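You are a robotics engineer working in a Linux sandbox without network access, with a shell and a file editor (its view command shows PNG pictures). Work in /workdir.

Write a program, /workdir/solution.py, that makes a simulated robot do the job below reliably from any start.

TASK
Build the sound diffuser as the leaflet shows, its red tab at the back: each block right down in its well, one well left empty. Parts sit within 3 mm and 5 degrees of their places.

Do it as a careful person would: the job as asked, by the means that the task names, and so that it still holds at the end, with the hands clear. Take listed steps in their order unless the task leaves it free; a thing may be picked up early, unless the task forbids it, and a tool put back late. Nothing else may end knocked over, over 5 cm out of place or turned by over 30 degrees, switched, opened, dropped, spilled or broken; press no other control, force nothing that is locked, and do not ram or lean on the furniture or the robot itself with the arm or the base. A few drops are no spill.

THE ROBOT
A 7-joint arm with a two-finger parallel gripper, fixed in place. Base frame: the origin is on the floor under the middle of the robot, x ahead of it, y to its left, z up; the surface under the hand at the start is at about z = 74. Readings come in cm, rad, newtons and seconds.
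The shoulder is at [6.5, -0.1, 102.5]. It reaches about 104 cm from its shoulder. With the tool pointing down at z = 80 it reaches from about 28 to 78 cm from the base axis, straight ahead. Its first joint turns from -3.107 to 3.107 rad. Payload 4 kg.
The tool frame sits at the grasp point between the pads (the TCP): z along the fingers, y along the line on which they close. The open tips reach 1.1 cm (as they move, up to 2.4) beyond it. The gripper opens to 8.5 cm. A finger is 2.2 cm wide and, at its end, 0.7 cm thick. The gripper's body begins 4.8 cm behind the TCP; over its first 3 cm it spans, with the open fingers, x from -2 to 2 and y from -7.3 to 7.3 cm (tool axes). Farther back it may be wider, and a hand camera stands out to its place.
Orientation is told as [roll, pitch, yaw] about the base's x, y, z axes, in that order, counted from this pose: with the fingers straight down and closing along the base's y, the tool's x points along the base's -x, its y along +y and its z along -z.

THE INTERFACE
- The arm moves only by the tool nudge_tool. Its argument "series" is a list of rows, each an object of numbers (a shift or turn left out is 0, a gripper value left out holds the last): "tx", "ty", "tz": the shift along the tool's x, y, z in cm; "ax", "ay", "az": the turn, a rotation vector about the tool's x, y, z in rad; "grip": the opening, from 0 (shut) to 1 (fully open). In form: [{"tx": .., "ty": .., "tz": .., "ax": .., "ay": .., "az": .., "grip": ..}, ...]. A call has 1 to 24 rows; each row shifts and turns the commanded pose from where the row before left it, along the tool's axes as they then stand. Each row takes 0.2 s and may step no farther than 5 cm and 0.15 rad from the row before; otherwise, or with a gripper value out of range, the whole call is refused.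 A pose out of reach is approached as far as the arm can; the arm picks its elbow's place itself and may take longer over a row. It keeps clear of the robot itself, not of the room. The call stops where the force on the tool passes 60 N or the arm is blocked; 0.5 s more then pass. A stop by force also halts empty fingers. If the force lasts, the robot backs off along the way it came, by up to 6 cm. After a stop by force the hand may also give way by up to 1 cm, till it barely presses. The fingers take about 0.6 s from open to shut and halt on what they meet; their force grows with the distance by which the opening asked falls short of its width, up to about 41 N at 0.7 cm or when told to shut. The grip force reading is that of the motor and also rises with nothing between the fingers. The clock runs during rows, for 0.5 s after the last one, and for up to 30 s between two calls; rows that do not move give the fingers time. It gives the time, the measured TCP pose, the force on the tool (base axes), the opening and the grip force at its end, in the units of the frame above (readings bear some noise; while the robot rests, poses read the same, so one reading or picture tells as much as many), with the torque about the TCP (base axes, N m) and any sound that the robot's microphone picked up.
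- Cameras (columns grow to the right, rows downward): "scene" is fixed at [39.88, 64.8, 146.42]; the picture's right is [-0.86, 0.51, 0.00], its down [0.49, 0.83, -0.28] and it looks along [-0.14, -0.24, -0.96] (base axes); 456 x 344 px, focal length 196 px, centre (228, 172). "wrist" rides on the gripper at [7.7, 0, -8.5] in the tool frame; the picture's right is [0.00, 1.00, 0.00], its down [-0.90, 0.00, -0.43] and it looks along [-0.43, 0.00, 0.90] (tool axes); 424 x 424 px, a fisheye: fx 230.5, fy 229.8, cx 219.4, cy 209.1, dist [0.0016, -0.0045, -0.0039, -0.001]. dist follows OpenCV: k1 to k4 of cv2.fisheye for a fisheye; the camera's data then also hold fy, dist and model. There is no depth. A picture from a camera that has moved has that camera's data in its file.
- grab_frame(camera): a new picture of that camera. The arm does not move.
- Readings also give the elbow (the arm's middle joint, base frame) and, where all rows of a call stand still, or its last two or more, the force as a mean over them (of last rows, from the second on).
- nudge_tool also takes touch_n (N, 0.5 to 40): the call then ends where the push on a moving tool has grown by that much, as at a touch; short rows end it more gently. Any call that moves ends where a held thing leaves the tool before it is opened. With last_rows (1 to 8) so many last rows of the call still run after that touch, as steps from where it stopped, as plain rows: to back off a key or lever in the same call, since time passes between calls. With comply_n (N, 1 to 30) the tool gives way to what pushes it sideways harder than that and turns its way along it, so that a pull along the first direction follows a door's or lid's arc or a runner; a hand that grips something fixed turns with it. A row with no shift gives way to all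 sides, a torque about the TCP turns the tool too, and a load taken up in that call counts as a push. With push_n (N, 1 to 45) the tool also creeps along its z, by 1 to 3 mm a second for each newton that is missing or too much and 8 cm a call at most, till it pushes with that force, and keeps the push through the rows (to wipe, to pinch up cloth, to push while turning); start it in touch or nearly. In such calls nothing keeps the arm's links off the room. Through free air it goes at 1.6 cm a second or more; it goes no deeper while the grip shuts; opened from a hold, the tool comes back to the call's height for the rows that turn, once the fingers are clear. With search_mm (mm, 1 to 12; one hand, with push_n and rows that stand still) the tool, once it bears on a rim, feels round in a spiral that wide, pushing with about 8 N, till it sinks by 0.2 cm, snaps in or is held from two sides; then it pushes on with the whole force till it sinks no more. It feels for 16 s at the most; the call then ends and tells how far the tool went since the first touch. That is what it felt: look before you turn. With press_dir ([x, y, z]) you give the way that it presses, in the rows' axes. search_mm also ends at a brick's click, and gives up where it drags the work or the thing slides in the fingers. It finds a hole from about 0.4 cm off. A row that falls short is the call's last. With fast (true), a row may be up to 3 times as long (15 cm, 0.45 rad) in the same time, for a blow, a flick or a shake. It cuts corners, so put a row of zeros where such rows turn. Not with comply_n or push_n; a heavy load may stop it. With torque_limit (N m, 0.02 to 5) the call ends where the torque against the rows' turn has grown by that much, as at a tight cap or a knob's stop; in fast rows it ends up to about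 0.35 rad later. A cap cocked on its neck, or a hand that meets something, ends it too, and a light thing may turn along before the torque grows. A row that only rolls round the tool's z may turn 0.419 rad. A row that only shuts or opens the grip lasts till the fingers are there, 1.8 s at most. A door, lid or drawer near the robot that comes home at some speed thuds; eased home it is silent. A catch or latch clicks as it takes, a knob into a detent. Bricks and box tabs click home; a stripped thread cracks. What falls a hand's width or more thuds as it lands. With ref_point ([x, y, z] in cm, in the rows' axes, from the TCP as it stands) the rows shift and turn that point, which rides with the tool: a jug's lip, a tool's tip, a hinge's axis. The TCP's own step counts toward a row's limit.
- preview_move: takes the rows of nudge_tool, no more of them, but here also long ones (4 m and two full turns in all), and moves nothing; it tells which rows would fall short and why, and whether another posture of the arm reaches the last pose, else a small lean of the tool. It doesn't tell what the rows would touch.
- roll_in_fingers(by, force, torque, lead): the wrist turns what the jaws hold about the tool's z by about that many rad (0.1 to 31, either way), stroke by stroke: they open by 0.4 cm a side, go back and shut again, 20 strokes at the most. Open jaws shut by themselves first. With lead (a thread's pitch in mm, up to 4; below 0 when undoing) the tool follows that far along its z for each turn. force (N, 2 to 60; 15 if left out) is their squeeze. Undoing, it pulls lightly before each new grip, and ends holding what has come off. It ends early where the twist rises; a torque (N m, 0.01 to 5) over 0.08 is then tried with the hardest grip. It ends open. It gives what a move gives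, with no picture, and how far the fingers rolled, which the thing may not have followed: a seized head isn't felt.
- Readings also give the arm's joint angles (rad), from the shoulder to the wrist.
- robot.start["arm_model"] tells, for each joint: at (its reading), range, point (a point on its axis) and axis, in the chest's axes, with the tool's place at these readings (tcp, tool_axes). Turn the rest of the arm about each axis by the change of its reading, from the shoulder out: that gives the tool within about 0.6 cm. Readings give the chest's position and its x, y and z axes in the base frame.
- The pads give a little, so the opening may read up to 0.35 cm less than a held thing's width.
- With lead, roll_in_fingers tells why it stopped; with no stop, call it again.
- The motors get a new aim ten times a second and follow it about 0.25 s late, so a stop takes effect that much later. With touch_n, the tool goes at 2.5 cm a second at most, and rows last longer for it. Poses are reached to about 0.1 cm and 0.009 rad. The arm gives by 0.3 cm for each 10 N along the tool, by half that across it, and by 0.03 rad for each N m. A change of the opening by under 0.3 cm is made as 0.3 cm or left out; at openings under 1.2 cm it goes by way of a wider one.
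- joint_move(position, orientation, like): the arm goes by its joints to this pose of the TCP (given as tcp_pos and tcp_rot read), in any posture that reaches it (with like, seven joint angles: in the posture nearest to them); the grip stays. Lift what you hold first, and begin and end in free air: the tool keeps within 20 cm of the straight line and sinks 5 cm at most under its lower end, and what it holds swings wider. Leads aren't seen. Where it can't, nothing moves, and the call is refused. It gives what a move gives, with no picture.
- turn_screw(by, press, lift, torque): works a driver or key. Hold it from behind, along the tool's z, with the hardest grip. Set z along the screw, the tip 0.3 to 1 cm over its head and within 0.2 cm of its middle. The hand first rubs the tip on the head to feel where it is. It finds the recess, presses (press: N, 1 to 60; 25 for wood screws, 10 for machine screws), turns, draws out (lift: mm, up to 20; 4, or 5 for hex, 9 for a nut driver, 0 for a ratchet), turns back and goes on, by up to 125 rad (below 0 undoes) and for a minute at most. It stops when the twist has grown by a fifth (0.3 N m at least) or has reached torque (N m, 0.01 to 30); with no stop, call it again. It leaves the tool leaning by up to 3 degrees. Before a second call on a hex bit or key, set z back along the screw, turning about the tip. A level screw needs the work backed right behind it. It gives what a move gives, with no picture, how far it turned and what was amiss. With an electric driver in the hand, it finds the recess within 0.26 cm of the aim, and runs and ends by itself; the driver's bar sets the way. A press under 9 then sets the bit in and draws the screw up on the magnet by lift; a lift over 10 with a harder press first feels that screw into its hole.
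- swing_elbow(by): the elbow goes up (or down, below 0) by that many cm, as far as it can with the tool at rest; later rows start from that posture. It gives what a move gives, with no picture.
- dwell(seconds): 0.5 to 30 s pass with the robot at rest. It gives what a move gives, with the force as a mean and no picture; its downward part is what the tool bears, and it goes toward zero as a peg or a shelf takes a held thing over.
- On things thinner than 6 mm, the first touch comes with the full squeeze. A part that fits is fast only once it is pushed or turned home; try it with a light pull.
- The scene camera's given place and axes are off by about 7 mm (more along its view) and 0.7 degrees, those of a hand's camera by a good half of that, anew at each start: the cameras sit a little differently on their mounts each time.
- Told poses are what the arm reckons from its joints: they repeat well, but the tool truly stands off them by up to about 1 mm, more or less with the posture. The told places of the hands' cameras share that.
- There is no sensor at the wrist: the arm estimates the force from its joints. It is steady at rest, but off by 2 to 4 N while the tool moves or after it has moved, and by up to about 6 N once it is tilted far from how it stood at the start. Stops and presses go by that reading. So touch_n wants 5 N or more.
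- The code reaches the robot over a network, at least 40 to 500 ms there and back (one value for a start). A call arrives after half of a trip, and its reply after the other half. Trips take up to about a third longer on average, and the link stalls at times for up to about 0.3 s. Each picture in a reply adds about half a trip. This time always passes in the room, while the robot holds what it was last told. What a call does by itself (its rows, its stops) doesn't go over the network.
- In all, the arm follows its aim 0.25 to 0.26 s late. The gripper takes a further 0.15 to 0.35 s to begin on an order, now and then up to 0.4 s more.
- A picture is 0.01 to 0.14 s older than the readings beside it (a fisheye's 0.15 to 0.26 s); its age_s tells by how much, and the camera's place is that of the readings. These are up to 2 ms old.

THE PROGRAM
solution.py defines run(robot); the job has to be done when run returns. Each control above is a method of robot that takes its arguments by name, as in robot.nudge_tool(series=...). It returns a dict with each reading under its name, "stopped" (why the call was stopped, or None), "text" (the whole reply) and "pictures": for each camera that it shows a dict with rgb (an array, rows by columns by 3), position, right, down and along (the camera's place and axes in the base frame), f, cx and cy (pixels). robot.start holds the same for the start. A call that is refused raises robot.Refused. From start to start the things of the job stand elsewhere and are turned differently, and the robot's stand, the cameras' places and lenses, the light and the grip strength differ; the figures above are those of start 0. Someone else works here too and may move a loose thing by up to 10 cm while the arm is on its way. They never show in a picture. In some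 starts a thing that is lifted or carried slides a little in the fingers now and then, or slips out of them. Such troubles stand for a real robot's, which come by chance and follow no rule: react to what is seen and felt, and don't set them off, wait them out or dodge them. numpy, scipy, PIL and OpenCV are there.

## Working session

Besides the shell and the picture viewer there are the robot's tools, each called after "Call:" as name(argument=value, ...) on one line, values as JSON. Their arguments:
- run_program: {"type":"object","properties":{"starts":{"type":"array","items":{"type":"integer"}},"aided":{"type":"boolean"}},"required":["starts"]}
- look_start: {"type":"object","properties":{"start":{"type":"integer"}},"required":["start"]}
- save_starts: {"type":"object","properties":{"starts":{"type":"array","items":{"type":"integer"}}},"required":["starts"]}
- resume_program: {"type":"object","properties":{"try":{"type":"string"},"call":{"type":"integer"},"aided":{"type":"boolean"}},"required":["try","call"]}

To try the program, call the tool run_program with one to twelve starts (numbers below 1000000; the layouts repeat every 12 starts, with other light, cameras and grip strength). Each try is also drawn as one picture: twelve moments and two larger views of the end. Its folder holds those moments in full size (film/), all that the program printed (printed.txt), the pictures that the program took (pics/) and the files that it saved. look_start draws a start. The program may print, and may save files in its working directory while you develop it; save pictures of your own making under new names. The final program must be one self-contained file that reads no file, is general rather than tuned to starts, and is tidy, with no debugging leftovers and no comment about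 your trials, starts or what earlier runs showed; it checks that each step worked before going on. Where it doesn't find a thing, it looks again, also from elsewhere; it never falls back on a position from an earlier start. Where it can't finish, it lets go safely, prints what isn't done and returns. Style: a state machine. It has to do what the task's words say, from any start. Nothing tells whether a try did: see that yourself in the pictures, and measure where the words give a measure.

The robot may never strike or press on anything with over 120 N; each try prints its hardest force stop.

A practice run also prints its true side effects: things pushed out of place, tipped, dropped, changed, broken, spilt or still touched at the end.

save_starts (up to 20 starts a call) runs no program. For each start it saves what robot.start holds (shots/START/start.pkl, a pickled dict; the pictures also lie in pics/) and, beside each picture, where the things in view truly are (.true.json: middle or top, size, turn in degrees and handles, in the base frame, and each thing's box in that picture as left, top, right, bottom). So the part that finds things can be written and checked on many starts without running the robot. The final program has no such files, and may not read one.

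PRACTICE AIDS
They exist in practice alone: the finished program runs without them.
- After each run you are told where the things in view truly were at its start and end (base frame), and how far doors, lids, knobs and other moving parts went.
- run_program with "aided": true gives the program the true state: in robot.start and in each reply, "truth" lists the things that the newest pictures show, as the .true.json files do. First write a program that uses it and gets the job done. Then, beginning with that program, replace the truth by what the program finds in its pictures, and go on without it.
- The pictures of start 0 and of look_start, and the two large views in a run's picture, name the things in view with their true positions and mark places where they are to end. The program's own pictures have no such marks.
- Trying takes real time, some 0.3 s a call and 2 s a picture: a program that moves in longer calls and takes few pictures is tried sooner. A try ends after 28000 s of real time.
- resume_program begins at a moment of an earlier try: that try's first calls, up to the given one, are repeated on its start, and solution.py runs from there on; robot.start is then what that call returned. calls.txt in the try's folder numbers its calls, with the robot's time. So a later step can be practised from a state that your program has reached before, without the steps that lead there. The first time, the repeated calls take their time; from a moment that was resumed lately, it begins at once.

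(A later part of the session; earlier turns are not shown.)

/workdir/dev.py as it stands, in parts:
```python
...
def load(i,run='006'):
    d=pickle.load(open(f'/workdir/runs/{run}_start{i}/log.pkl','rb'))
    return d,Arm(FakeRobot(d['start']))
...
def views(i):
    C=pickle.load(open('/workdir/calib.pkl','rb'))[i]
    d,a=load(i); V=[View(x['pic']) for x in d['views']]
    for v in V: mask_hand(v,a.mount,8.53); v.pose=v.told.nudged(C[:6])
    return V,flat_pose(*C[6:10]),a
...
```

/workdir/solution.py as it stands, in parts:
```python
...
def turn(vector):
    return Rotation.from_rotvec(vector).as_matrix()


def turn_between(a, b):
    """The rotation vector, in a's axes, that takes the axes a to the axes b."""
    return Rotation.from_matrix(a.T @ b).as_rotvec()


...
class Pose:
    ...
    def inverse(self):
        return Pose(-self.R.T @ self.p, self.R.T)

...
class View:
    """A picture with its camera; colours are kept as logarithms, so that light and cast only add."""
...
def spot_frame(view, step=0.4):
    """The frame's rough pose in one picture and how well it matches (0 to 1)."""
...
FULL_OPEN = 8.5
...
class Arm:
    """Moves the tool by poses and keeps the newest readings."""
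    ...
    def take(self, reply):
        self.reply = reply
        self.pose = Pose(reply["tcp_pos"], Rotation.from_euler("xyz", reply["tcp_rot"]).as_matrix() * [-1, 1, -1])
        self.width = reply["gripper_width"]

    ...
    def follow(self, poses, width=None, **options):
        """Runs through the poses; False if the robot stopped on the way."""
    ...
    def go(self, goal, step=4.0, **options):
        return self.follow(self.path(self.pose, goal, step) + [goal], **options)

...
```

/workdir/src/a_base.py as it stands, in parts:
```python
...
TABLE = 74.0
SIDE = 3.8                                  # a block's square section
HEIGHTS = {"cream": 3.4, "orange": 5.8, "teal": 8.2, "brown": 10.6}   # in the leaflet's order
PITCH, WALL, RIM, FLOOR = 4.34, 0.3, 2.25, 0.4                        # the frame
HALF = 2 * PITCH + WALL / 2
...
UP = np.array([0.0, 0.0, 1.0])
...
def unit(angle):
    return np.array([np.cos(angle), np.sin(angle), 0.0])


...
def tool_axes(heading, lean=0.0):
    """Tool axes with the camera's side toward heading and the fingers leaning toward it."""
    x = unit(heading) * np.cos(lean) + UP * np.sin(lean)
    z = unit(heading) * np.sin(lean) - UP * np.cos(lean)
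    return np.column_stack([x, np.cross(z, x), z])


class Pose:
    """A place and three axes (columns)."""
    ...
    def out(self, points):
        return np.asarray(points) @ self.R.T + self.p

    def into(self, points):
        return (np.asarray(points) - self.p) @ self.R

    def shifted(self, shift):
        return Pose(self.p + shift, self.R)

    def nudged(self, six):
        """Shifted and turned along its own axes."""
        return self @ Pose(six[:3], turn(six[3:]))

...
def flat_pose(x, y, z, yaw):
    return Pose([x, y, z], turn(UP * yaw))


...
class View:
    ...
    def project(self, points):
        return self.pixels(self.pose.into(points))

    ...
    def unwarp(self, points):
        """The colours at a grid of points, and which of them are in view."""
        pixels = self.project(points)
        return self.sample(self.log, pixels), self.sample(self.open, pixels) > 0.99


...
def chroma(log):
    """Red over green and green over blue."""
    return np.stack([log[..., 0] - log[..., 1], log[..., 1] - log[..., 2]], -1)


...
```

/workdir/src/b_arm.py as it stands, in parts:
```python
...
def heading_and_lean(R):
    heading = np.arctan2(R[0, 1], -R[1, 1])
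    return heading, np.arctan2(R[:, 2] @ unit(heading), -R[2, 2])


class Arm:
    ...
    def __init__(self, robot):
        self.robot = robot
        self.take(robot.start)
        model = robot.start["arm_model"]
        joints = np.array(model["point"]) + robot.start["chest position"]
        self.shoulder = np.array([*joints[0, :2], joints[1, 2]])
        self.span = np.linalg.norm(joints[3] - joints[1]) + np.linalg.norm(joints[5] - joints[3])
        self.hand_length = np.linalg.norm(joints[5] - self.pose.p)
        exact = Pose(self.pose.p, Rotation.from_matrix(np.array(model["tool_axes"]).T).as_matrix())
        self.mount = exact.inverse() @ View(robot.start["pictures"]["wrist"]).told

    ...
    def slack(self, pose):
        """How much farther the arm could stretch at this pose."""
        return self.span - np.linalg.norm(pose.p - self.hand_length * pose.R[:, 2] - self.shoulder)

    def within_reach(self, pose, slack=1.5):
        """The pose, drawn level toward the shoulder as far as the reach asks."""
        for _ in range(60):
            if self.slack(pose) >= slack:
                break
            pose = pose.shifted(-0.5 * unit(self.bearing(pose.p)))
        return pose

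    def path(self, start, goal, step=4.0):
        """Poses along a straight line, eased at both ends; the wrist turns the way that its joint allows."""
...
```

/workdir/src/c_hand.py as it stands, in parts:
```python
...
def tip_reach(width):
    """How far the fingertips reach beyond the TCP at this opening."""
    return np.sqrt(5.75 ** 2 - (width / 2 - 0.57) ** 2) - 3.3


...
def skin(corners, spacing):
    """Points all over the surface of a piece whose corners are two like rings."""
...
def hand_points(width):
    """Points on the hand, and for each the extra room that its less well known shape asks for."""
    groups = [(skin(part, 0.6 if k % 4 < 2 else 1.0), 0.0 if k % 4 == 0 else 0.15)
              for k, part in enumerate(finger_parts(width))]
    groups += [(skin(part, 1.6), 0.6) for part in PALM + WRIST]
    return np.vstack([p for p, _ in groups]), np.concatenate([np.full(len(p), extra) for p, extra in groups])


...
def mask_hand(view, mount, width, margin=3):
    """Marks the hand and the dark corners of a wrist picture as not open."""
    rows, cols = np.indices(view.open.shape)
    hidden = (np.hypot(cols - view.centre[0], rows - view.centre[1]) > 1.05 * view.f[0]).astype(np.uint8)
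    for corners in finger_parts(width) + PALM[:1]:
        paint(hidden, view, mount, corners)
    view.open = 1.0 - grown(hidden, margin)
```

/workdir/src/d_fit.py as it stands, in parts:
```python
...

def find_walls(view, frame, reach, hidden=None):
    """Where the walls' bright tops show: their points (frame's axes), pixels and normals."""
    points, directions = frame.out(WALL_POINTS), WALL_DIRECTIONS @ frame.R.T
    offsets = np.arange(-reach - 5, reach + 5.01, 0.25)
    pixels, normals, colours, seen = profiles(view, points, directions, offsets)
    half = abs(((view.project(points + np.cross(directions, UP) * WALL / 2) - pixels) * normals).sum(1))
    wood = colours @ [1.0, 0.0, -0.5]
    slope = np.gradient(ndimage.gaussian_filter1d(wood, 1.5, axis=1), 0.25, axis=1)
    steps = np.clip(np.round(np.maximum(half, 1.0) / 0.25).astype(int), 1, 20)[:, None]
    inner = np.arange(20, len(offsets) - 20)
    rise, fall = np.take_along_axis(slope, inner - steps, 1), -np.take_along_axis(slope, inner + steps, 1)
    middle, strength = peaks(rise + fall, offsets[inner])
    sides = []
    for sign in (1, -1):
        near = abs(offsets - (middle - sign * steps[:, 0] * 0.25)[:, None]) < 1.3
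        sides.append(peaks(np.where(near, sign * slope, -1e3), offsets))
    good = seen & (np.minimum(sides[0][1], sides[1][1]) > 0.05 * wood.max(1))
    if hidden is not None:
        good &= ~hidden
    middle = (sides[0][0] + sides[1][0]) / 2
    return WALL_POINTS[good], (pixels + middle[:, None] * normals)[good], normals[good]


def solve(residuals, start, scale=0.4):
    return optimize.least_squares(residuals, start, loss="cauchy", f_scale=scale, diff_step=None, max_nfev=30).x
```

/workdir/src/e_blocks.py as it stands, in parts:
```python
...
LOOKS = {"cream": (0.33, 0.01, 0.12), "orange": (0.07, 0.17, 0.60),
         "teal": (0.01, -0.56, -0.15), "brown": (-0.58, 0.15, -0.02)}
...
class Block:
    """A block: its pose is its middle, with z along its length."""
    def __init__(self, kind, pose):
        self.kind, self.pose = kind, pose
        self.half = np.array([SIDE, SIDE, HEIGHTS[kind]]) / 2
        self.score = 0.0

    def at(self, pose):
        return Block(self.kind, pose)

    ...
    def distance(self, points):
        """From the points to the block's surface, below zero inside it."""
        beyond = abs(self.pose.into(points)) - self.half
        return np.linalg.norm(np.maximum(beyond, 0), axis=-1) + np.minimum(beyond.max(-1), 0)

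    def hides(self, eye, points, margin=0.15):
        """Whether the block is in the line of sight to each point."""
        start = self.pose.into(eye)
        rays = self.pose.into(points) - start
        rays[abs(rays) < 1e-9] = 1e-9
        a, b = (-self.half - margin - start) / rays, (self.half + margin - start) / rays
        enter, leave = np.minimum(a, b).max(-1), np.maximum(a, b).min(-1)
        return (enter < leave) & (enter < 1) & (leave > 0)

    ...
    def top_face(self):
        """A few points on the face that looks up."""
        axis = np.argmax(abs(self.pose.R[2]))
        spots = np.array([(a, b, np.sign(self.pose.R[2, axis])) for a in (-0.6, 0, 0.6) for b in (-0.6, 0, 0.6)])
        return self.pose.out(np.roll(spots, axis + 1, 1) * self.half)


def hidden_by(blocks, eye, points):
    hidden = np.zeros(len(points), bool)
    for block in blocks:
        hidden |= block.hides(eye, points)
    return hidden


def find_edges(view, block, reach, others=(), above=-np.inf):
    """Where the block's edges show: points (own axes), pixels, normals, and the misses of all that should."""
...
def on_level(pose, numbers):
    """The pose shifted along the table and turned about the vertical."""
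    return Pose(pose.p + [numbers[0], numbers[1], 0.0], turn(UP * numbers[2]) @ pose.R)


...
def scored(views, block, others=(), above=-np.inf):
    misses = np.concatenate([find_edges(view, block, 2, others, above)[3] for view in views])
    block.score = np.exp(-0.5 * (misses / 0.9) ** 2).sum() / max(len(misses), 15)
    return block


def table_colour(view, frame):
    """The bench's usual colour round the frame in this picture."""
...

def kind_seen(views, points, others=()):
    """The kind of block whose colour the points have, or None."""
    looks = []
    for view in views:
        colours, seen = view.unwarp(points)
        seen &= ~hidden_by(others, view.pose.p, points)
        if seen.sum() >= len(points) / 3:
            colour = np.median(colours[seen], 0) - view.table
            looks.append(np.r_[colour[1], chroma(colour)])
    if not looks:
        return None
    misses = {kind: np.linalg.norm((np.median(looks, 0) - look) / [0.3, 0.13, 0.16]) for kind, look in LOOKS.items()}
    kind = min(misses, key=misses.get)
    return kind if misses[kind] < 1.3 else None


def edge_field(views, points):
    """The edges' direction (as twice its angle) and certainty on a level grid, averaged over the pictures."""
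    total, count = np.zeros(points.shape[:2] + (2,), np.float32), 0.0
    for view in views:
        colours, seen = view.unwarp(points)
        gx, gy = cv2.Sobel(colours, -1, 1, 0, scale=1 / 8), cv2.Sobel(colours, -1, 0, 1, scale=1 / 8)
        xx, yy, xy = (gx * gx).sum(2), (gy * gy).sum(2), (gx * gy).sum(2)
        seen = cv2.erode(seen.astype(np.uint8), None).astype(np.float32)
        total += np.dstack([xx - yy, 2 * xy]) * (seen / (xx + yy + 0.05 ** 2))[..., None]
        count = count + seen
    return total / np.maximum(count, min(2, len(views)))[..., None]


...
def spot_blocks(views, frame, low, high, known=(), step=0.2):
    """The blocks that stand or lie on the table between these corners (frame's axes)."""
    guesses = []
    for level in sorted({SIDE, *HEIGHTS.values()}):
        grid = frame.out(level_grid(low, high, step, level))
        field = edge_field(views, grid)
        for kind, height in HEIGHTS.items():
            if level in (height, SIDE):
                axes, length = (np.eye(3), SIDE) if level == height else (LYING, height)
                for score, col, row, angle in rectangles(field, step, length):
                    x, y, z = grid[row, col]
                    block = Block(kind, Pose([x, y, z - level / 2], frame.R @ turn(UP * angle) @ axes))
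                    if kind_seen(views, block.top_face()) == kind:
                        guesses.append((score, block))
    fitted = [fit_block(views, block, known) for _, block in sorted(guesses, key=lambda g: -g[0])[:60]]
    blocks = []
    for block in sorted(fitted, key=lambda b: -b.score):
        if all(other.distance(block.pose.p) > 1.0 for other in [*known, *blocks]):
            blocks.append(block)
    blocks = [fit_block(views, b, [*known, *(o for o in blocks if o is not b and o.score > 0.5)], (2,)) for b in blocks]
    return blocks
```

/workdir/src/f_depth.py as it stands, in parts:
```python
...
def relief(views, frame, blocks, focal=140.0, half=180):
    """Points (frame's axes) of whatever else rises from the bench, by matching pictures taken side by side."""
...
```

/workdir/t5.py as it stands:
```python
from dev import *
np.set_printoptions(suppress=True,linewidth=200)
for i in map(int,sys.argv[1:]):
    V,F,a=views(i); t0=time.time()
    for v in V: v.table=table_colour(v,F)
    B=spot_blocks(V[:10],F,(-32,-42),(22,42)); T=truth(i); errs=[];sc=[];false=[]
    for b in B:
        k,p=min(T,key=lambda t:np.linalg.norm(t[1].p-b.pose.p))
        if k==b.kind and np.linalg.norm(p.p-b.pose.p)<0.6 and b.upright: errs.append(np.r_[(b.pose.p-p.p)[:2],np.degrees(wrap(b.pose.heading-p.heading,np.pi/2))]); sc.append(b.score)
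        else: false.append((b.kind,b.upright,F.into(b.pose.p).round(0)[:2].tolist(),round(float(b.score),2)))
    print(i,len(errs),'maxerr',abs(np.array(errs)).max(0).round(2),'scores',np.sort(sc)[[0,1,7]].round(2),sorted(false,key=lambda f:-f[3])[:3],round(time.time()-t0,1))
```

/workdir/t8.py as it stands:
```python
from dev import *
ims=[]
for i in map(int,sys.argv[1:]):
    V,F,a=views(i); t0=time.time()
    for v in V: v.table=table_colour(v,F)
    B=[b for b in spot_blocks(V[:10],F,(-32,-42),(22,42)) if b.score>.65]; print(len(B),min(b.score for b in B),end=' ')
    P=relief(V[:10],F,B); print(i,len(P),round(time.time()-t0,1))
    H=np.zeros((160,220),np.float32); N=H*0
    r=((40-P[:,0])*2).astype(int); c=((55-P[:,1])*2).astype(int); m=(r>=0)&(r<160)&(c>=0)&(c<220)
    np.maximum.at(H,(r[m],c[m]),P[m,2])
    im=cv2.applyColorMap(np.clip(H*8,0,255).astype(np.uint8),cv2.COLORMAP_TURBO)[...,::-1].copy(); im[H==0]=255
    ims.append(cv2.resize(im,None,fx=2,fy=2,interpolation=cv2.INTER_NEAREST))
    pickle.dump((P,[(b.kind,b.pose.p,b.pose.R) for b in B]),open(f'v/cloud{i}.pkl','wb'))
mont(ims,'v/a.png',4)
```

View /workdir/v/b.png

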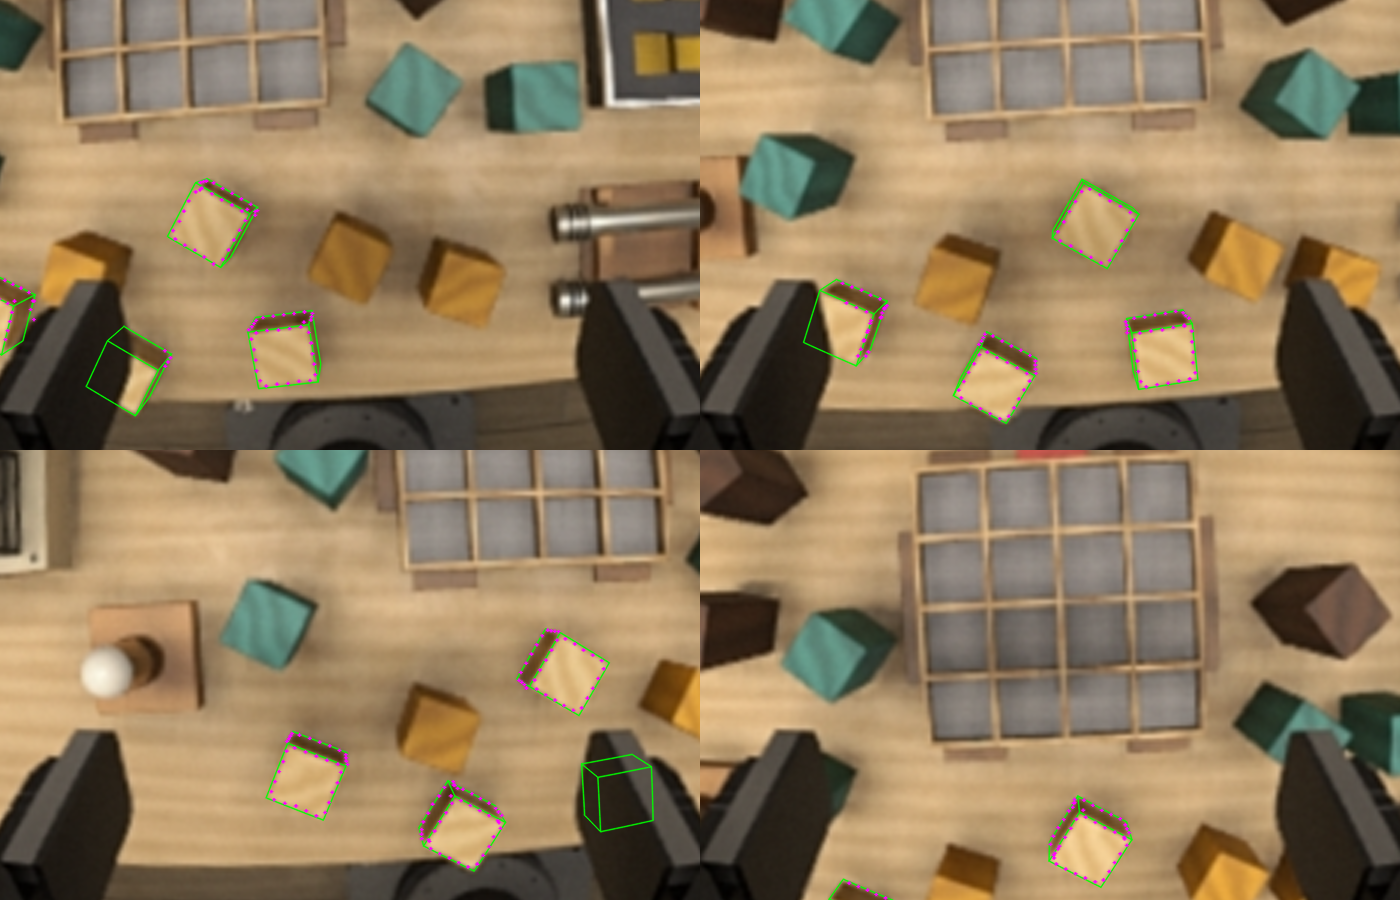

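View /workdir/v/a.png

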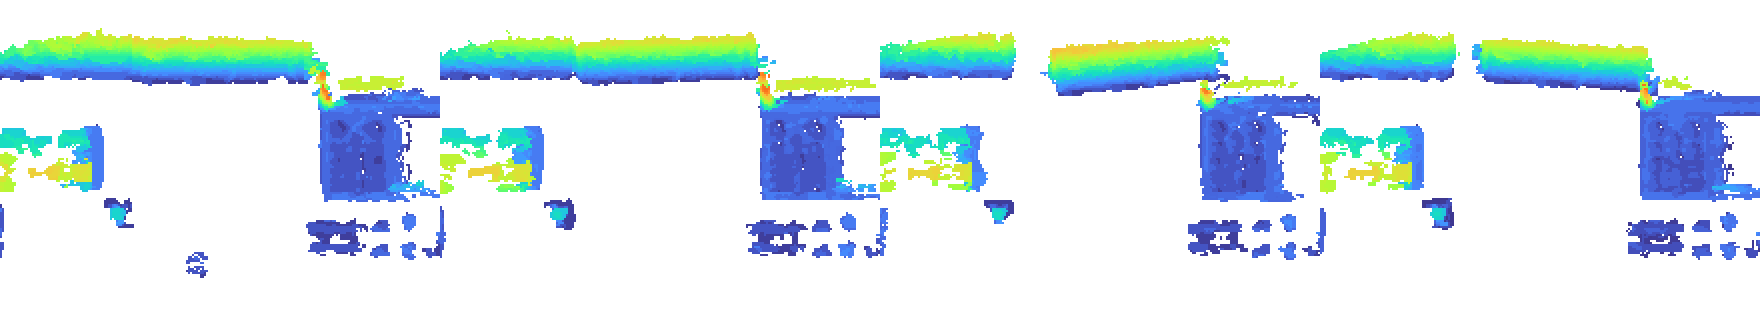

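```bash
cd /workdir; python3 - <<'EOF'
s=open('src/e_blocks.py').read()
a=s.index("def kind_seen"); b=s.index("def edge_field")
s=s[:a]+'''def has_colour(views, block, others=()):
    """Whether the block's top face shows its kind's colour nearly all over."""
    points, looks = block.top_face(), []
    for view in views:
        colours, seen = view.unwarp(points)
        look = np.c_[(colours - view.table)[:, 1], chroma(colours - view.table)]
        look[~seen | hidden_by(others, view.pose.p, points)] = np.nan
        looks.append(look)
    looks = np.array(looks)
    looks = np.nanmedian(looks[:, ~np.isnan(looks[..., 0]).all(0)], 0)
    misses = np.linalg.norm((looks - LOOKS[block.kind]) / [0.45, 0.13, 0.18], axis=1)
    return len(misses) >= 3 and np.mean(misses < 1.3) > 0.75


'''+s[b:]
s=s.replace("if kind_seen(views, block.top_face()) == kind:","if has_colour(views, block, known):")
a=s.index("    blocks = []\n    for block in sorted(fitted")
s=s[:a]+'''    return best_apart(views, fitted, known)


def best_apart(views, guesses, known):
    """The well matching guesses that take no other's room, the best first."""
    blocks = []
    for guess in sorted(guesses, key=lambda b: -b.score):
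        others = [*known, *blocks]
        if guess.score > 0.45 and not any(guess.overlaps(other) for other in others):
            if scored(views, guess, others).score > 0.62:
                blocks.append(guess)
    return blocks
'''
s=s.replace("""    def hides(self""","""    def overlaps(self, other, depth=0.4):
        inner = np.array(np.meshgrid(*[np.linspace(-h, h, 5) for h in self.half])).reshape(3, -1).T
        return other.distance(self.pose.out(inner)).min() < -depth

    def hides(self""")
s=s.replace("""    misses = np.concatenate([find_edges(view, block, 2, others, above)[3] for view in views])
""","""    misses = np.concatenate([find_edges(view, block, 2, others, above)[3] for view in views])
    block.shown = len(misses)
""").replace("        self.score = 0.0\n","        self.score, self.shown = 0.0, 0     # how well its edges matched, and how many points of them were in view\n")
open('src/e_blocks.py','w').write(s)

s=open('src/d_fit.py').read()
s=s.replace("def find_walls(view, frame, reach, hidden=None):","def find_walls(view, frame, reach, blocks=()):")
s=s.replace("""    if hidden is not None:
        good &= ~hidden
""","""    good &= ~hidden_by(blocks, view.pose.p, points, 0.3)
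""")
s=s.replace("diff_step=None, ","")
s+='''

def fit_mount(views, frame, error, reaches, blocks=(), stretch=0.0):
    """The frame's pose and the wrist camera's error on its mount that suit all the pictures."""
    sure = np.r_[[0.5] * 3, [0.01] * 3, 50, 50, 0.3, 5, max(stretch, 1e-6)]
    usual = np.r_[np.zeros(6), frame.p[:2], TABLE, frame.heading, 0.0]
    numbers, count = np.r_[error, frame.p, frame.heading, 0.0], 0
    for reach in reaches:
        for view in views:
            view.pose = view.told.nudged(numbers[:6])
        found = [find_walls(view, flat_pose(*numbers[6:10]), reach, blocks) for view in views]

        def residuals(n):
            pose, scale = flat_pose(*n[6:10]), [1 + n[10], 1 + n[10], 1]
            return np.concatenate([((view.pixels(view.told.nudged(n[:6]).into(pose.out(local * scale))) - pixels)
                                    * normals).sum(1) for view, (local, pixels, normals) in zip(views, found)]
                                  + [0.3 * (n - usual) / sure])

        numbers = solve(residuals, numbers, 0.2 * reach)
        count = np.sum(abs(residuals(numbers)[:-11]) < 0.6) / len(views)
    for view in views:
        view.pose = view.told.nudged(numbers[:6])
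    return flat_pose(*numbers[6:10]), numbers[:6], count


def fit_frame(view, frame, blocks, near, sure=0.08):
    """The frame's pose as this one picture shows it, going most by the walls near a point; and how many matched."""
    local, pixels, normals = find_walls(view, frame, 3, blocks)
    weights = 1 / (1 + (np.linalg.norm(frame.out(local) - near, axis=1) / 7) ** 2)

    def residuals(n):
        misses = ((view.project(on_level(frame, n).out(local)) - pixels) * normals).sum(1)
        return np.r_[misses * weights, 0.5 * n / [sure, sure, sure / 25]]

    numbers = solve(residuals, np.zeros(3))
    return on_level(frame, numbers), np.sum(abs(residuals(numbers)[:-3] / weights) < 1.0)
'''
open('src/d_fit.py','w').write(s)
s=open('src/e_blocks.py').read()
s=s.replace("def hidden_by(blocks, eye, points):","def hidden_by(blocks, eye, points, margin=0.15):").replace("hidden |= block.hides(eye, points)","hidden |= block.hides(eye, points, margin)")
open('src/e_blocks.py','w').write(s)
EOF
cat > src/g_plan.py <<'EOF'


# ---------------------------------------------------------------- room for the hand
class Room:
    """Distances to the bench, the frame, given blocks, and other things (each taken as a column)."""

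    CELL, SIZE, HIGH = 0.5, 60.0, 40.0

    def __init__(self, frame, cloud):
        self.frame = frame
        cells = int(2 * self.SIZE / self.CELL)
        cloud = cloud[abs(cloud[:, :2]).max(1) < self.SIZE - self.CELL]
        self.heights = np.zeros((cells, cells))
        np.maximum.at(self.heights, tuple(np.round((cloud[:, :2] + self.SIZE) / self.CELL).astype(int).T), cloud[:, 2])
        free = np.arange(0, self.HIGH, self.CELL) >= self.heights[..., None]
        free[0, 0, 0] = False
        self.field = ndimage.distance_transform_edt(free, self.CELL).astype(np.float32)

    def gaps(self, points, blocks):
        """Each point's distance to the nearest thing, as far as it is under 4 cm."""
        local = self.frame.into(points)
        gaps = ndimage.map_coordinates(self.field, (local + [self.SIZE, self.SIZE, 0]).T / self.CELL, order=1, mode="nearest")
        beyond = np.c_[abs(local[:, :2]) - HALF, local[:, 2] - RIM]
        to_frame = np.linalg.norm(np.maximum(beyond, 0), axis=1) + np.minimum(beyond.max(1), 0)
        gaps = np.minimum.reduce([gaps - 0.4, local[:, 2], to_frame, np.full(len(gaps), 4.0)])
        for block in blocks:
            near = (points[:, 2] < block.top + 4) & (abs(points[:, :2] - block.pose.p[:2]).max(1) < block.half[2] + 6)
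            if near.any():
                gaps[near] = np.minimum(gaps[near], block.distance(points[near]))
        return gaps

    def hand_gap(self, tool, width, blocks):
        points, extra = hand_points(round(width, 1))
        return (self.gaps(tool.out(points), blocks) - extra).min()

    def load_gap(self, block, blocks):
        return self.gaps(skin(block.corners, 1.0), blocks).min()


def worry(gap):
    """What a tight gap costs a plan."""
    return 6 * np.exp(-gap / 0.25) + 1.2 * np.exp(-gap / 1.2)


def grip_pose(block, heading, lean, depth):
    """The tool's pose that takes a standing block by its top, the pads' lowest corner that deep."""
    R = tool_axes(heading, lean)
    middle = depth - 1.1 * abs(np.sin(lean))
    tip = np.r_[block.pose.p[:2], block.top - middle] + unit(heading) * np.tan(lean) * middle / 2
    return Pose(tip - R[:, 2] * tip_reach(SIDE), R)


def four_ways(pose):
    return pose.heading + np.arange(4) * np.pi / 2


RELEASE = 4.9                               # the opening that lets a block go


class Planner:
    def __init__(self, arm, room):
        self.arm, self.room = arm, room

    def strain(self, tool, rise):
        """What the posture costs, with a straight lift of this much; infinite where the arm can't."""
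        slack = min(self.arm.slack(tool), self.arm.slack(tool.shifted(UP * rise)))
        swivel = abs(self.arm.swivel(tool))
        if slack < 0.6 or swivel > 2.75 or self.arm.wrist_bend(tool) > 1.93:
            return np.inf
        return 1.5 * np.exp(-slack / 1.0) + 0.06 * swivel ** 3

    def pick_cost(self, tool, block, others):
        """The cost of taking the block from this pose, and the best opening to come down with."""
        strain = self.strain(tool, self.room.frame.p[2] + 12.0 - (block.top - 2 * block.half[2]))
        if np.isinf(strain):
            return np.inf, None
        options = []
        for width in (4.7, 5.2, 6.0):
            gap = self.room.hand_gap(tool, width, others)
            options.append((worry(gap) + worry((width - SIDE) / 2) if gap > 0.05 else np.inf, width))
        cost, width = min(options)
        return cost + strain, width

    def place_cost(self, tool, goal, others):
        strain = self.strain(tool, max([b.top for b in others if b.distance(goal.pose.p) < 8] + [TABLE + RIM]) + 1 - TABLE)
        if np.isinf(strain):
            return np.inf
        gap = self.room.hand_gap(tool, RELEASE, others)
        return 0.5 * worry(gap) + strain if gap > 0.1 else np.inf

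    def transfer(self, block, goals, others):
        """The cheapest way to bring a standing block to one of the goals: (cost, grip, opening, goal, pose there)."""
        best = (np.inf,)
        depth = min(2.0, FLOOR + HEIGHTS[block.kind] - RIM - 0.3)
        for degrees in (10, 5, 15, 0, 20, -5, -10, 25, -15, 30, -20, 35, -25, 40, -30, 45):
            lean = np.radians(degrees)
            base = 0.3 * abs(degrees - 3) / 10 + 0.12 * max(0, abs(degrees) - 15)
            if base >= best[0]:
                continue
            picks = [(*self.pick_cost(tool, block, others), tool)
                     for tool in (grip_pose(block, h, lean, depth) for h in four_ways(block.pose))]
            cost, width, grip = min(picks, key=lambda pick: pick[0])
            if base + cost >= best[0]:
                continue
            for goal in goals:
                for heading in four_ways(goal.pose):
                    there = grip_pose(goal, heading, lean, depth)
                    total = base + cost + self.place_cost(there, goal, others)
                    if total < best[0]:
                        best = total, grip, width, goal, there
        return best

    def route(self, goal, width, blocks, load=None, margin=1.5):
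        """Stations from the tool's pose to the goal: straight up, across at the least clear height, straight down."""
        start = self.arm.pose
        low = max(start.p[2], goal.p[2])
        for height in np.arange(low, max(low + 1, TABLE + 40), 1.5):
            up, over = (self.arm.within_reach(Pose([*pose.p[:2], height], pose.R), 0.4) for pose in (start, goal))
            across = [self.arm.within_reach(pose, 0.4) for pose in self.arm.path(up, over, 3.0)]
            if all(self.room.hand_gap(pose, width, blocks) > margin
                   and (load is None or self.room.load_gap(load.at(pose @ load.pose), blocks) > margin)
                   for pose in [up] + across):
                break
        return up, across, goal
EOF
python3 - <<'EOF'
s=open('/workdir/src/b_arm.py').read()
s=s.replace("""        self.span = np.linalg.norm(joints[3] - joints[1]) + np.linalg.norm(joints[5] - joints[3])
""","""        self.upper, self.fore = np.linalg.norm(joints[3] - joints[1]), np.linalg.norm(joints[5] - joints[3])
""").replace("return self.span - np","return self.upper + self.fore - np")
s=s.replace("""    def within_reach""",'''    def wrist_bend(self, pose):
        """The angle between the forearm and the fingers at this pose, with the elbow up."""
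        wrist = pose.p - self.hand_length * pose.R[:, 2] - self.shoulder
        far = np.linalg.norm(wrist)
        corner = np.arccos(np.clip((far ** 2 + self.fore ** 2 - self.upper ** 2) / (2 * far * self.fore), -1, 1))
        slope = np.arcsin(wrist[2] / far) - corner
        forearm = unit(np.arctan2(wrist[1], wrist[0])) * np.cos(slope) + UP * np.sin(slope)
        return np.arccos(np.clip(forearm @ pose.R[:, 2], -1, 1))

    def within_reach''')
open('/workdir/src/b_arm.py','w').write(s)
EOF
python3 t5.py 0 1 2 3 4 5 6 7 8 9 10 11 | cut -c1-140; python3 t8.py 0 1 2 3 4 5 6 7 8 9 10 11 > /dev/null
cat > t9.py <<'EOF'
from dev import *
PAT=[r.split() for r in ("teal cream brown orange","orange brown - teal","brown cream teal cream","cream teal orange brown")]
for i in map(int,sys.argv[1:]):
    V,F,a=views(i); P,B=pickle.load(open(f'v/cloud{i}.pkl','rb')); B=[Block(k,Pose(p,R)) for k,p,R in B]
    t0=time.time(); room=Room(F,P); pl=Planner(a,room); placed=[]; out=[]
    for kind in HEIGHTS:
        goals=[Block(kind,F@flat_pose((1.5-r)*PITCH,(1.5-c)*PITCH,FLOOR+HEIGHTS[kind]/2,0)) for r in range(4) for c in range(4) if PAT[r][c]==kind]
        while goals:
            plans=[(pl.transfer(b,goals,[o for o in B if o is not b]+placed),b) for b in B if b.kind==kind]
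            p,b=min(plans,key=lambda p:p[0][0])
            if np.isinf(p[0]): out.append(kind+' FAIL'); break
            B.remove(b); goals.remove(p[3])
            out.append(f"{kind[0]} l{np.degrees(heading_and_lean(p[1].R)[1]):.0f} g{room.hand_gap(p[1],p[2],B+placed):.1f}/{room.hand_gap(p[4],RELEASE,B+placed):.1f}")
            placed.append(p[3])
    print(i,' | '.join(out),round(time.time()-t0))
EOF
python3 t9.py 0 1 2 3 4 5 6 7 8 9 10 11
```

```text
0 15 maxerr [0.09 0.11 1.47] scores [0.78 0.79 0.84] [] 2.5
1 15 maxerr [0.08 0.09 1.58] scores [0.71 0.8  0.84] [] 2.1
2 15 maxerr [0.11 0.13 2.58] scores [0.75 0.76 0.79] [] 2.2
3 15 maxerr [0.09 0.21 2.25] scores [0.76 0.78 0.83] [] 2.2
4 15 maxerr [0.15 0.09 1.18] scores [0.78 0.78 0.83] [] 2.1
5 15 maxerr [0.07 0.11 1.05] scores [0.77 0.77 0.84] [] 2.4
6 15 maxerr [0.14 0.09 1.31] scores [0.77 0.78 0.79] [] 2.1
7 15 maxerr [0.09 0.25 1.85] scores [0.77 0.78 0.83] [] 2.3
8 15 maxerr [0.12 0.12 1.06] scores [0.77 0.78 0.82] [] 2.3
9 15 maxerr [0.08 0.11 1.34] scores [0.76 0.78 0.84] [] 2.2
10 15 maxerr [0.16 0.13 1.39] scores [0.74 0.75 0.82] [] 2.2
11 15 maxerr [0.08 0.1  0.97] scores [0.74 0.78 0.82] [] 2.3
0 c l5 g2.5/0.5 | c l5 g2.5/0.5 | c l5 g2.1/0.5 | c l5 g2.5/0.5 | o l5 g2.8/2.1 | o l5 g2.3/1.5 | o l5 g1.6/1.5 | t l5 g2.8/1.6 | t l5 g3.4/0.9 | t l10 g2.3/1.7 | t l5 g1.7/1.3 | b l5 g3.4/1.5 | b l10 g3.4/1.5 | b l15 g2.5/1.7 | b l20 g3.4/0.9 8
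1 c l5 g2.5/0.5 | c l5 g2.5/0.5 | c l5 g2.1/0.5 | c l-25 g1.7/0.4 | o l5 g3.4/1.5 | o l5 g3.4/1.5 | o l5 g1.7/2.1 | t l5 g3.4/1.6 | t l5 g3.4/1.3 | t l5 g2.6/1.3 | t l0 g3.3/0.9 | b l5 g3.4/1.5 | b l5 g3.4/1.5 | b l5 g3.4/1.5 | b l5 g1.9/1.3 10
2 c l5 g2.5/0.5 | c l5 g2.5/0.5 | c l5 g1.7/0.5 | c l5 g2.4/0.5 | o l5 g3.4/2.1 | o l5 g3.4/1.5 | o l5 g1.9/1.5 | t l5 g3.4/1.6 | t l5 g3.4/1.6 | t l0 g2.2/1.3 | t l10 g1.5/0.6 | b l5 g2.5/1.5 | b l5 g3.0/1.5 | b l5 g3.4/1.5 | b l5 g2.9/1.3 10
3 c l5 g2.5/0.5 | c l5 g2.3/0.5 | c l10 g2.3/0.5 | c l0 g1.0/0.5 | o l5 g3.4/1.5 | o l5 g2.8/1.5 | o l5 g3.4/2.1 | t l5 g3.4/1.6 | t l5 g1.6/1.6 | t l5 g1.2/1.3 | t l5 g1.9/1.3 | b l5 g3.2/1.5 | b l5 g3.1/1.5 | b l10 g3.0/1.5 | b l15 g3.4/1.0 8
4 c l5 g2.5/0.5 | c l5 g2.5/0.5 | c l5 g2.1/0.5 | c l5 g1.8/0.5 | o l5 g3.4/2.1 | o l5 g3.1/1.5 | o l5 g3.4/1.3 | t l5 g2.9/1.6 | t l5 g1.7/1.3 | t l0 g2.5/1.3 | t l10 g3.2/1.7 | b l5 g3.4/1.5 | b l15 g3.0/1.7 | b l20 g3.4/1.7 | b l20 g3.4/0.9 8
5 c l0 g2.4/0.5 | c l5 g2.0/0.5 | c l10 g2.5/0.5 | c l5 g1.2/0.5 | o l5 g3.4/1.5 | o l5 g3.4/1.5 | o l10 g2.2/1.9 | t l5 g3.4/1.6 | t l5 g3.4/1.3 | t l10 g3.1/1.7 | t l10 g1.5/1.1 | b l5 g3.4/1.5 | b l15 g3.4/1.7 | b l15 g3.0/1.6 | b l30 g3.4/0.7 7
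6 c l5 g2.5/0.5 | c l5 g2.5/0.5 | c l5 g2.1/0.5 | c l10 g2.3/0.5 | o l5 g2.3/1.5 | o l5 g2.1/1.5 | o l5 g2.1/1.3 | t l5 g3.4/1.6 | t l5 g3.4/1.3 | t l15 g3.4/1.6 | t l5 g3.4/0.6 | b l5 g2.5/1.5 | b l5 g2.9/1.5 | b l20 g2.6/1.7 | b l25 g2.9/0.8 8
7 c l5 g2.5/0.5 | c l5 g2.0/0.5 | c l5 g2.5/0.5 | c l0 g0.8/0.5 | o l5 g3.4/2.1 | o l5 g2.6/1.5 | o l5 g2.0/1.5 | t l5 g3.4/1.6 | t l5 g3.4/1.6 | t l5 g2.1/1.3 | t l5 g2.0/1.3 | b l5 g3.4/1.5 | b l15 g1.6/1.7 | b l20 g1.5/1.7 | b l25 g3.4/0.8 9
8 c l5 g2.5/0.5 | c l5 g2.5/0.5 | c l5 g1.8/0.5 | c l0 g1.1/0.5 | o l5 g3.4/1.5 | o l5 g2.6/1.5 | o l5 g1.3/1.8 | t l5 g3.4/1.6 | t l5 g1.7/1.6 | t l0 g1.3/1.3 | t l5 g0.6/1.3 | b l5 g2.9/1.5 | b l5 g3.4/1.5 | b l5 g3.3/1.5 | b l10 g3.4/1.1 9
9 c l5 g2.5/0.5 | c l5 g1.5/0.5 | c l5 g2.5/0.5 | c l10 g2.4/0.5 | o l5 g2.5/1.5 | o l5 g1.8/1.0 | o l25 g1.9/0.5 | t l5 g3.4/1.6 | t l5 g3.4/1.3 | t l5 g1.5/1.3 | t l15 g1.3/1.7 | b l10 g3.4/1.6 | b l10 g2.3/1.5 | b l15 g3.1/1.7 | b l30 g3.4/0.7 7
10 c l5 g2.5/0.5 | c l5 g2.1/0.5 | c l5 g2.5/0.5 | c l-5 g1.3/0.5 | o l5 g3.4/2.1 | o l5 g2.3/1.5 | o l5 g3.4/1.5 | t l5 g2.6/1.6 | t l5 g2.4/1.6 | t l5 g1.6/1.3 | t l5 g3.4/1.3 | b l5 g3.4/1.5 | b l5 g3.4/1.5 | b l5 g3.1/1.5 | b l15 g3.4/1.0 10
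11 c l5 g2.5/0.5 | c l5 g2.4/0.5 | c l5 g2.0/0.5 | c l15 g1.5/0.5 | o l5 g2.3/1.5 | o l5 g2.0/1.5 | o l15 g1.3/2.1 | t l5 g3.2/1.6 | t l10 g3.4/1.1 | t l5 g2.2/1.3 | t l15 g1.9/1.7 | b l5 g3.4/1.5 | b l15 g3.4/1.7 | b l15 g3.4/1.0 | b l25 g3.2/0.8 7
```

```bash
cd /workdir
cat > src/h_job.py <<'EOF'


# ---------------------------------------------------------------- the job
class Stuck(Exception):
    """The job can't go on; the text says why."""


def in_hand(tool):
    """How a held block may sit otherwise than thought: along the pads, turned between them, and a little else."""
    def move(pose, n):
        hold = tool.inverse() @ pose
        return tool @ Pose(hold.p + [n[0], n[3], n[1]], turn([n[4], n[2], n[5]]) @ hold.R)
    return move


def like(pose, goal):
    """The goal pose of an upright block, turned by quarter turns and end over end to be nearest this pose."""
    flip = turn([0 if pose.R[2, 2] > 0 else np.pi, 0, 0])
    turns = [turn(UP * k * np.pi / 2) @ goal.R @ flip for k in range(4)]
    return Pose(goal.p, max(turns, key=lambda R: np.trace(R.T @ pose.R)))


class Job:
    """The state machine: each state is a method that returns the next one."""

    def __init__(self, robot):
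        self.robot, self.arm = robot, Arm(robot)
        self.error = np.zeros(6)            # the wrist camera's error on its mount
        self.frame = self.room = self.planner = None
        self.loose, self.seated = [], {}
        self.design = None
        self.block = self.held = self.well = None

    # ---- looking
    def look(self):
        view = View(self.robot.grab_frame(camera="wrist")["pictures"]["wrist"])
        self.arm.pose = view.told @ self.arm.mount.inverse()
        view.pose = view.told.nudged(self.error)
        mask_hand(view, self.arm.mount.nudged(self.error), self.arm.width)
        view.table = table_colour(view, self.frame)
        return view

    def look_from(self, pose):
        self.arm.go(self.arm.within_reach(pose))
        return self.look()

    def camera_over(self, x, y, z, lean=0.38):
        axes = tool_axes(self.frame.heading, lean)
        return Pose(self.frame.out([x, y, z]) - axes @ self.arm.mount.p, axes)

    def rise(self, height):
        pose = self.arm.pose
        if pose.p[2] < height:
            self.arm.go(self.arm.within_reach(Pose([*pose.p[:2], height], pose.R), 0.4))

    def blocks(self, but=None):
        return [block for block in [*self.loose, *self.seated.values()] if block is not but]

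    def goal(self, well):
        kind = self.design[well]
        return Block(kind, self.frame @ flat_pose((1.5 - well[0]) * PITCH, (1.5 - well[1]) * PITCH,
                                                  FLOOR + HEIGHTS[kind] / 2, 0))

    def travel(self, goal, width, step=4.0):
        up, across, goal = self.planner.route(goal, width, self.blocks(), self.held)
        poses = self.arm.path(self.arm.pose, up, step) + across + self.arm.path(across[-1], goal, step) + [goal]
        return self.arm.follow(poses, width=None if self.held else width)

    # ---- states
    def find_frame(self):
        self.frame, match = spot_frame(View(self.robot.start["pictures"]["scene"]))
        self.rise(TABLE + 33)
        self.arm.take(self.robot.swing_elbow(by=15))
        return self.survey

    def survey(self):
        self.rise(TABLE + 33)
        side = np.sign(self.frame.into(self.arm.pose.p)[1]) or 1
        views = [self.look_from(self.camera_over(x, side * way * y, 44))
                 for x, way in ((-10, 1), (1, -1)) for y in (22, 11, 0, -11, -22)]
        if self.room is None:
            self.frame, match = spot_frame(views[7])
            self.frame, error, _ = fit_mount(views[7:8], self.frame, self.error, (6, 3))
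            self.frame, error, _ = fit_mount(views, self.frame, error, (5, 3))
            self.arm.go(self.arm.within_reach(Pose(self.frame.out([-4, 0, 30]), tool_axes(self.frame.heading, 0.25))))
            close = [self.look_from(Pose(self.frame.out([x, 0, z]), tool_axes(self.frame.heading + swivel, lean)))
                     for swivel, lean, x, z in ((0, 0.6, -1, 16), (0, 0.0, -1, 16), (1.4, 0.1, -2, 17), (0, 0.3, -1, 13),
                                                (-1.4, 0.1, -2, 17))]
            self.frame, self.error, count = fit_mount(views + close, self.frame, error, (8, 3, 2), stretch=0.01)
        self.loose = spot_blocks(views, self.frame, (-34, -48), (24, 48), list(self.seated.values()))
        self.room = Room(self.frame, relief(views, self.frame, self.blocks()))
        self.planner = Planner(self.arm, self.room)
        rows = ("teal cream brown orange", "orange brown - teal", "brown cream teal cream", "cream teal orange brown")
        self.design = {(r, c): kind for r, row in enumerate(rows) for c, kind in enumerate(row.split()) if kind != "-"}
        return self.choose

    def choose(self):
        for kind in HEIGHTS:
            wells = [well for well, wanted in self.design.items() if wanted == kind and well not in self.seated]
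            if wells:
                break
        else:
            return self.finish
        goals = [self.goal(well) for well in wells]
        plans = [(self.planner.transfer(block, goals, self.blocks(block)), block)
                 for block in self.loose if block.kind == kind and block.upright]
        if not plans:
            raise Stuck(f"no standing {kind} block")
        plan, self.block = min(plans, key=lambda plan: plan[0][0])
        _, self.grip, self.opening, goal, self.there = plan
        self.well = wells[goals.index(goal)]
        return self.approach

    def approach(self):
        self.travel(self.grip.shifted(UP * 5), self.opening)
        view = self.look()
        found = fit_block([view], self.block, self.blocks(self.block), (6, 3, 2))
        if found.score < 0.5:
            return self.survey
        self.grip = found.pose @ self.block.pose.inverse() @ self.grip
        self.block.pose = found.pose
        return self.grasp

    def grasp(self):
        if not self.arm.go(self.grip, 1.0, touch_n=10):
            return self.survey
        if abs(self.arm.grip(0.0) - SIDE) > 0.45:
            self.arm.grip(self.opening)
            return self.survey
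        self.loose.remove(self.block)
        self.held = self.block.at(self.arm.pose.inverse() @ self.block.pose)
        self.held.pose.p[1] = 0.0
        return self.carry

    def carry(self):
        goal = self.goal(self.well)
        near = [b.top for b in self.blocks() if b.distance(goal.pose.p) < 6]
        lift = max(near + [TABLE + RIM]) + 1.5 - (self.frame.p[2] + FLOOR)
        self.travel(self.there.shifted(UP * lift), SIDE, 3.0)
        return self.align

    def holding(self):
        return abs(self.arm.width - SIDE) < 0.45

    def aim(self):
        """Measures the held block and the frame in one picture; gives the tool's pose that seats the block."""
        view = self.look()
        tool = self.arm.pose
        found = fit_block([view], self.held.at(tool @ self.held.pose), self.blocks(), (8, 4, 2), in_hand(tool),
                          (0.5, 0.5, 0.05, 0.1, 0.01, 0.02))
        self.held = found.at(tool.inverse() @ found.pose)
        goal = self.goal(self.well).pose
        frame, count = fit_frame(view, self.frame, [found, *self.blocks()], goal.p)
        return like(found.pose, frame @ self.frame.inverse() @ goal) @ self.held.pose.inverse()

    def align(self):
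        if not self.holding():
            return self.lost
        seat = self.aim()
        self.arm.go(Pose([*seat.p[:2], self.arm.pose.p[2]], seat.R))
        self.arm.go(seat.shifted(UP * (RIM - FLOOR + 0.6)), 2.0)
        foot = self.held.pose.out([0, 0, -self.held.half[2]])
        for _ in range(4):
            if not self.holding():
                return self.lost
            seat = self.aim()
            self.miss = self.arm.pose.out(foot) - seat.out(foot)
            if np.linalg.norm(self.miss[:2]) < 0.04:
                break
            self.arm.go(seat.shifted(UP * (RIM - FLOOR + 0.6)))
        self.seat = seat
        return self.insert

    def insert(self):
        pose = self.arm.pose
        depth = pose.p[2] - self.seat.p[2] + 0.3
        self.arm.follow([pose.shifted(-UP * d) for d in np.arange(0.15, depth, 0.15)], touch_n=8)
        return self.release

    def release(self):
        self.arm.grip(RELEASE)
        self.held = None
        self.seated[self.well] = self.goal(self.well)
        self.arm.go(self.arm.pose.shifted(UP * 5))
        self.look()
        return self.choose

    def lost(self):
        self.held = None
        self.arm.grip(FULL_OPEN)
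        return self.survey

    def finish(self):
        self.rise(TABLE + 25)
        self.look_from(self.camera_over(0, 0, 40))
        return None


def run(robot):
    job = Job(robot)
    state = job.find_frame
    try:
        while state:
            state = state()
    except Stuck as trouble:
        print("Not done:", trouble)
EOF
cat > src/x_debug.py <<'EOF'


import pickle, time as _t, traceback
_L=open('dbg.txt','w'); _PICS=[]; _J=[None]
np.set_printoptions(suppress=True,precision=3,linewidth=200)
def dbg(*a): print(*a,file=_L,flush=True)
class _Spy:
    def __init__(s,r): s._r=r; s.start=r.start; s.Refused=r.Refused; s.n=0; s.truth=None
    def __getattr__(s,name):
        f=getattr(s._r,name)
        def call(**k):
            s.n+=1; o=f(**k)
            if name=='grab_frame':
                s.truth=o.get('truth'); j=_J[0]
                _PICS.append(dict(call=s.n,pic=o['pictures'][k['camera']],truth=s.truth,width=j.arm.width,state=j._state,held=None if j.held is None else (j.held.kind,j.held.pose.p,j.held.pose.R),
                    blocks=[(b.kind,b.pose.p,b.pose.R) for b in j.blocks()],frame=None if j.frame is None else (j.frame.p,j.frame.R),error=j.error,well=j.well,seated=list(j.seated)))
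            elif 'tcp_pos' in o:
                extra=[l for l in o['text'].split('\n') if l.split(':')[0] not in ('time_s','tcp_pos','tcp_rot','contact_force','ft_torque','gripper_width','gripper_force','joint angles','elbow','chest position','chest axes',"joints allow a turn about the tool's z of")]
                dbg(f"    #{s.n} {name} n={len(k.get('series',[]))} t={o['time_s']} p={o['tcp_pos']} F={o['contact_force']} w={o['gripper_width']} gf={o['gripper_force']} q={np.round(o['joint angles'],1).tolist()}",o['stopped'] or '',*extra)
            return o
        return call
def _near_truth(spy,p):
    T=[t for t in spy.truth or [] if t['name']=='diffuser block']
    if not T: return ''
    t=min(T,key=lambda t:np.linalg.norm(np.array(t['centre'])-p))
    return f"truth-est {np.array(t['centre'])-p} yaw {t['yaw']} tilt {t['tilt']}"
_fb=fit_block
def fit_block(views,block,*a,**k):
    o=_fb(views,block,*a,**k)
    if len(views)==1 and _J[0]._state!='survey': dbg(f"   fit#{_J[0].robot.n} {o.kind} score {o.score:.2f}/{o.shown} moved {o.pose.p-block.pose.p} {np.degrees(turn_between(block.pose.R,o.pose.R)).round(1)} yaw {np.degrees(o.pose.heading):.1f} tilt {np.degrees(np.arccos(min(1,abs(o.pose.R[2,2])))):.1f}",_near_truth(_J[0].robot,o.pose.p))
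    return o
_ff=fit_frame
def fit_frame(view,frame,*a,**k):
    o=_ff(view,frame,*a,**k); dbg(f"   frame {o[0].p-frame.p} {np.degrees(o[0].heading-frame.heading):.2f} n={o[1]}"); return o
_init=Job.__init__
def _i(s,r): _init(s,r); _J[0]=s; s._state=''
Job.__init__=_i
def _wrap(name):
    f=getattr(Job,name)
    def g(s):
        s._state=name; dbg(f"{name} #{s.robot.n}"); o=f(s)
        if name=='choose' and s.block is not None and hasattr(s,'grip'): dbg('   ',s.block.kind,s.block.pose.p,s.well,np.degrees(heading_and_lean(s.grip.R)).round(),s.opening)
        if name=='survey': dbg('   ',s.error,s.frame.p,[(b.kind[0],int(b.upright),round(float(b.score),2)) for b in s.loose],list(s.seated))
        if name=='align' and hasattr(s,'miss'): dbg('    miss',s.miss)
        if name=='insert' and hasattr(s,'seat'): dbg('    above seat',s.arm.pose.p-s.seat.p)
        return o
    g.__name__=name
    setattr(Job,name,g)
import inspect
for _n in getattr(Job,'STATES',None) or 'find_frame survey choose approach grasp carry align insert release lost finish calibrate read_leaflet take_stock inspect set_down verify clear_away'.split():
    if hasattr(Job,_n): _wrap(_n)
_run=run
def run(robot):
    t0=_t.process_time()
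    try: _run(_Spy(robot))
    except Exception: dbg(traceback.format_exc()); raise
    finally:
        dbg('cpu',_t.process_time()-t0); pickle.dump(dict(start=robot.start,pics=_PICS),open('log.pkl','wb'))
EOF
cat > build.sh <<'EOF'
#!/bin/sh
cd /workdir; cat src/[a-w]_*.py > solution.py; [ "$1" = dbg ] && cat src/x_debug.py >> solution.py; python3 -m py_compile solution.py
EOF
chmod +x build.sh; ./build.sh dbg
```

```text
(no output)
```

Call:
run_program(starts=[2], aided=true)

```text
start 2: the program ran to its end; ended at 549 s after 368 calls; force stops 1, the hardest at 64 N; side effects: none; picture: runs/007_start2/film.png
truly, at the start (base frame, cm): diffuser block middle [44.5, 27.4, 78.1], turned -3.0 degrees; diffuser block middle [28.3, 33.6, 75.7], turned -37.0 degrees; diffuser block middle [59.5, 34.2, 79.3], turned 45.0 degrees; diffuser block middle [33.6, 27.4, 76.9], turned -40.0 degrees; diffuser block middle [24.3, 38.9, 76.9], turned -62.0 degrees; diffuser block middle [48.6, 32.7, 79.3], turned 142.0 degrees; diffuser block middle [51.9, 25.2, 78.1], turned 67.0 degrees; diffuser block middle [34.5, 59.0, 79.3], turned 128.0 degrees; diffuser block middle [30.1, 22.1, 75.7], turned -35.0 degrees; diffuser block middle [24.0, 53.2, 78.1], turned -28.0 degrees; diffuser block middle [20.0, 34.3, 75.7], turned 42.0 degrees; diffuser block middle [10.2, 41.7, 75.7], turned -62.0 degrees; diffuser block middle [17.4, 43.8, 78.1], turned -67.0 degrees; diffuser block middle [39.4, 22.3, 76.9], turned -145.0 degrees; diffuser block middle [29.8, 63.6, 79.3], turned -107.0 degrees; diffuser frame middle [41.6, 43.8, 75.1], turned -45.0 degrees
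truly, at the end (base frame, cm): diffuser block middle [51.1, 36.6, 77.3], turned -111.0 degrees; diffuser block middle [44.1, 36.1, 77.3], turned 135.0 degrees; diffuser block middle [56.1, 42.1, 76.3], turned 23.0 degrees; diffuser block middle [49.6, 42.6, 77.8], turned 45.0 degrees; diffuser block middle [37.8, 49.0, 78.3], turned -136.0 degrees; diffuser block middle [40.4, 34.5, 81.4], turned -137.0 degrees; diffuser block middle [34.4, 39.5, 79.0], turned -134.0 degrees; diffuser block middle [34.4, 45.6, 80.2], turned 44.0 degrees; diffuser block middle [43.7, 48.6, 77.2], turned -44.0 degrees; diffuser block middle [42.0, 42.0, 78.2], turned -38.0 degrees; diffuser block middle [31.3, 42.5, 76.6], turned -45.0 degrees; diffuser block middle [37.5, 42.7, 77.2], turned -44.0 degrees; diffuser block middle [41.2, 52.4, 80.3], turned -136.0 degrees; diffuser block middle [37.4, 36.5, 77.8], turned -134.0 degrees; diffuser block middle [37.6, 25.0, 75.9], turned 140.0 degrees; diffuser frame middle [41.6, 43.7, 75.1], turned -45.0 degrees
Not done: no standing brown block
```

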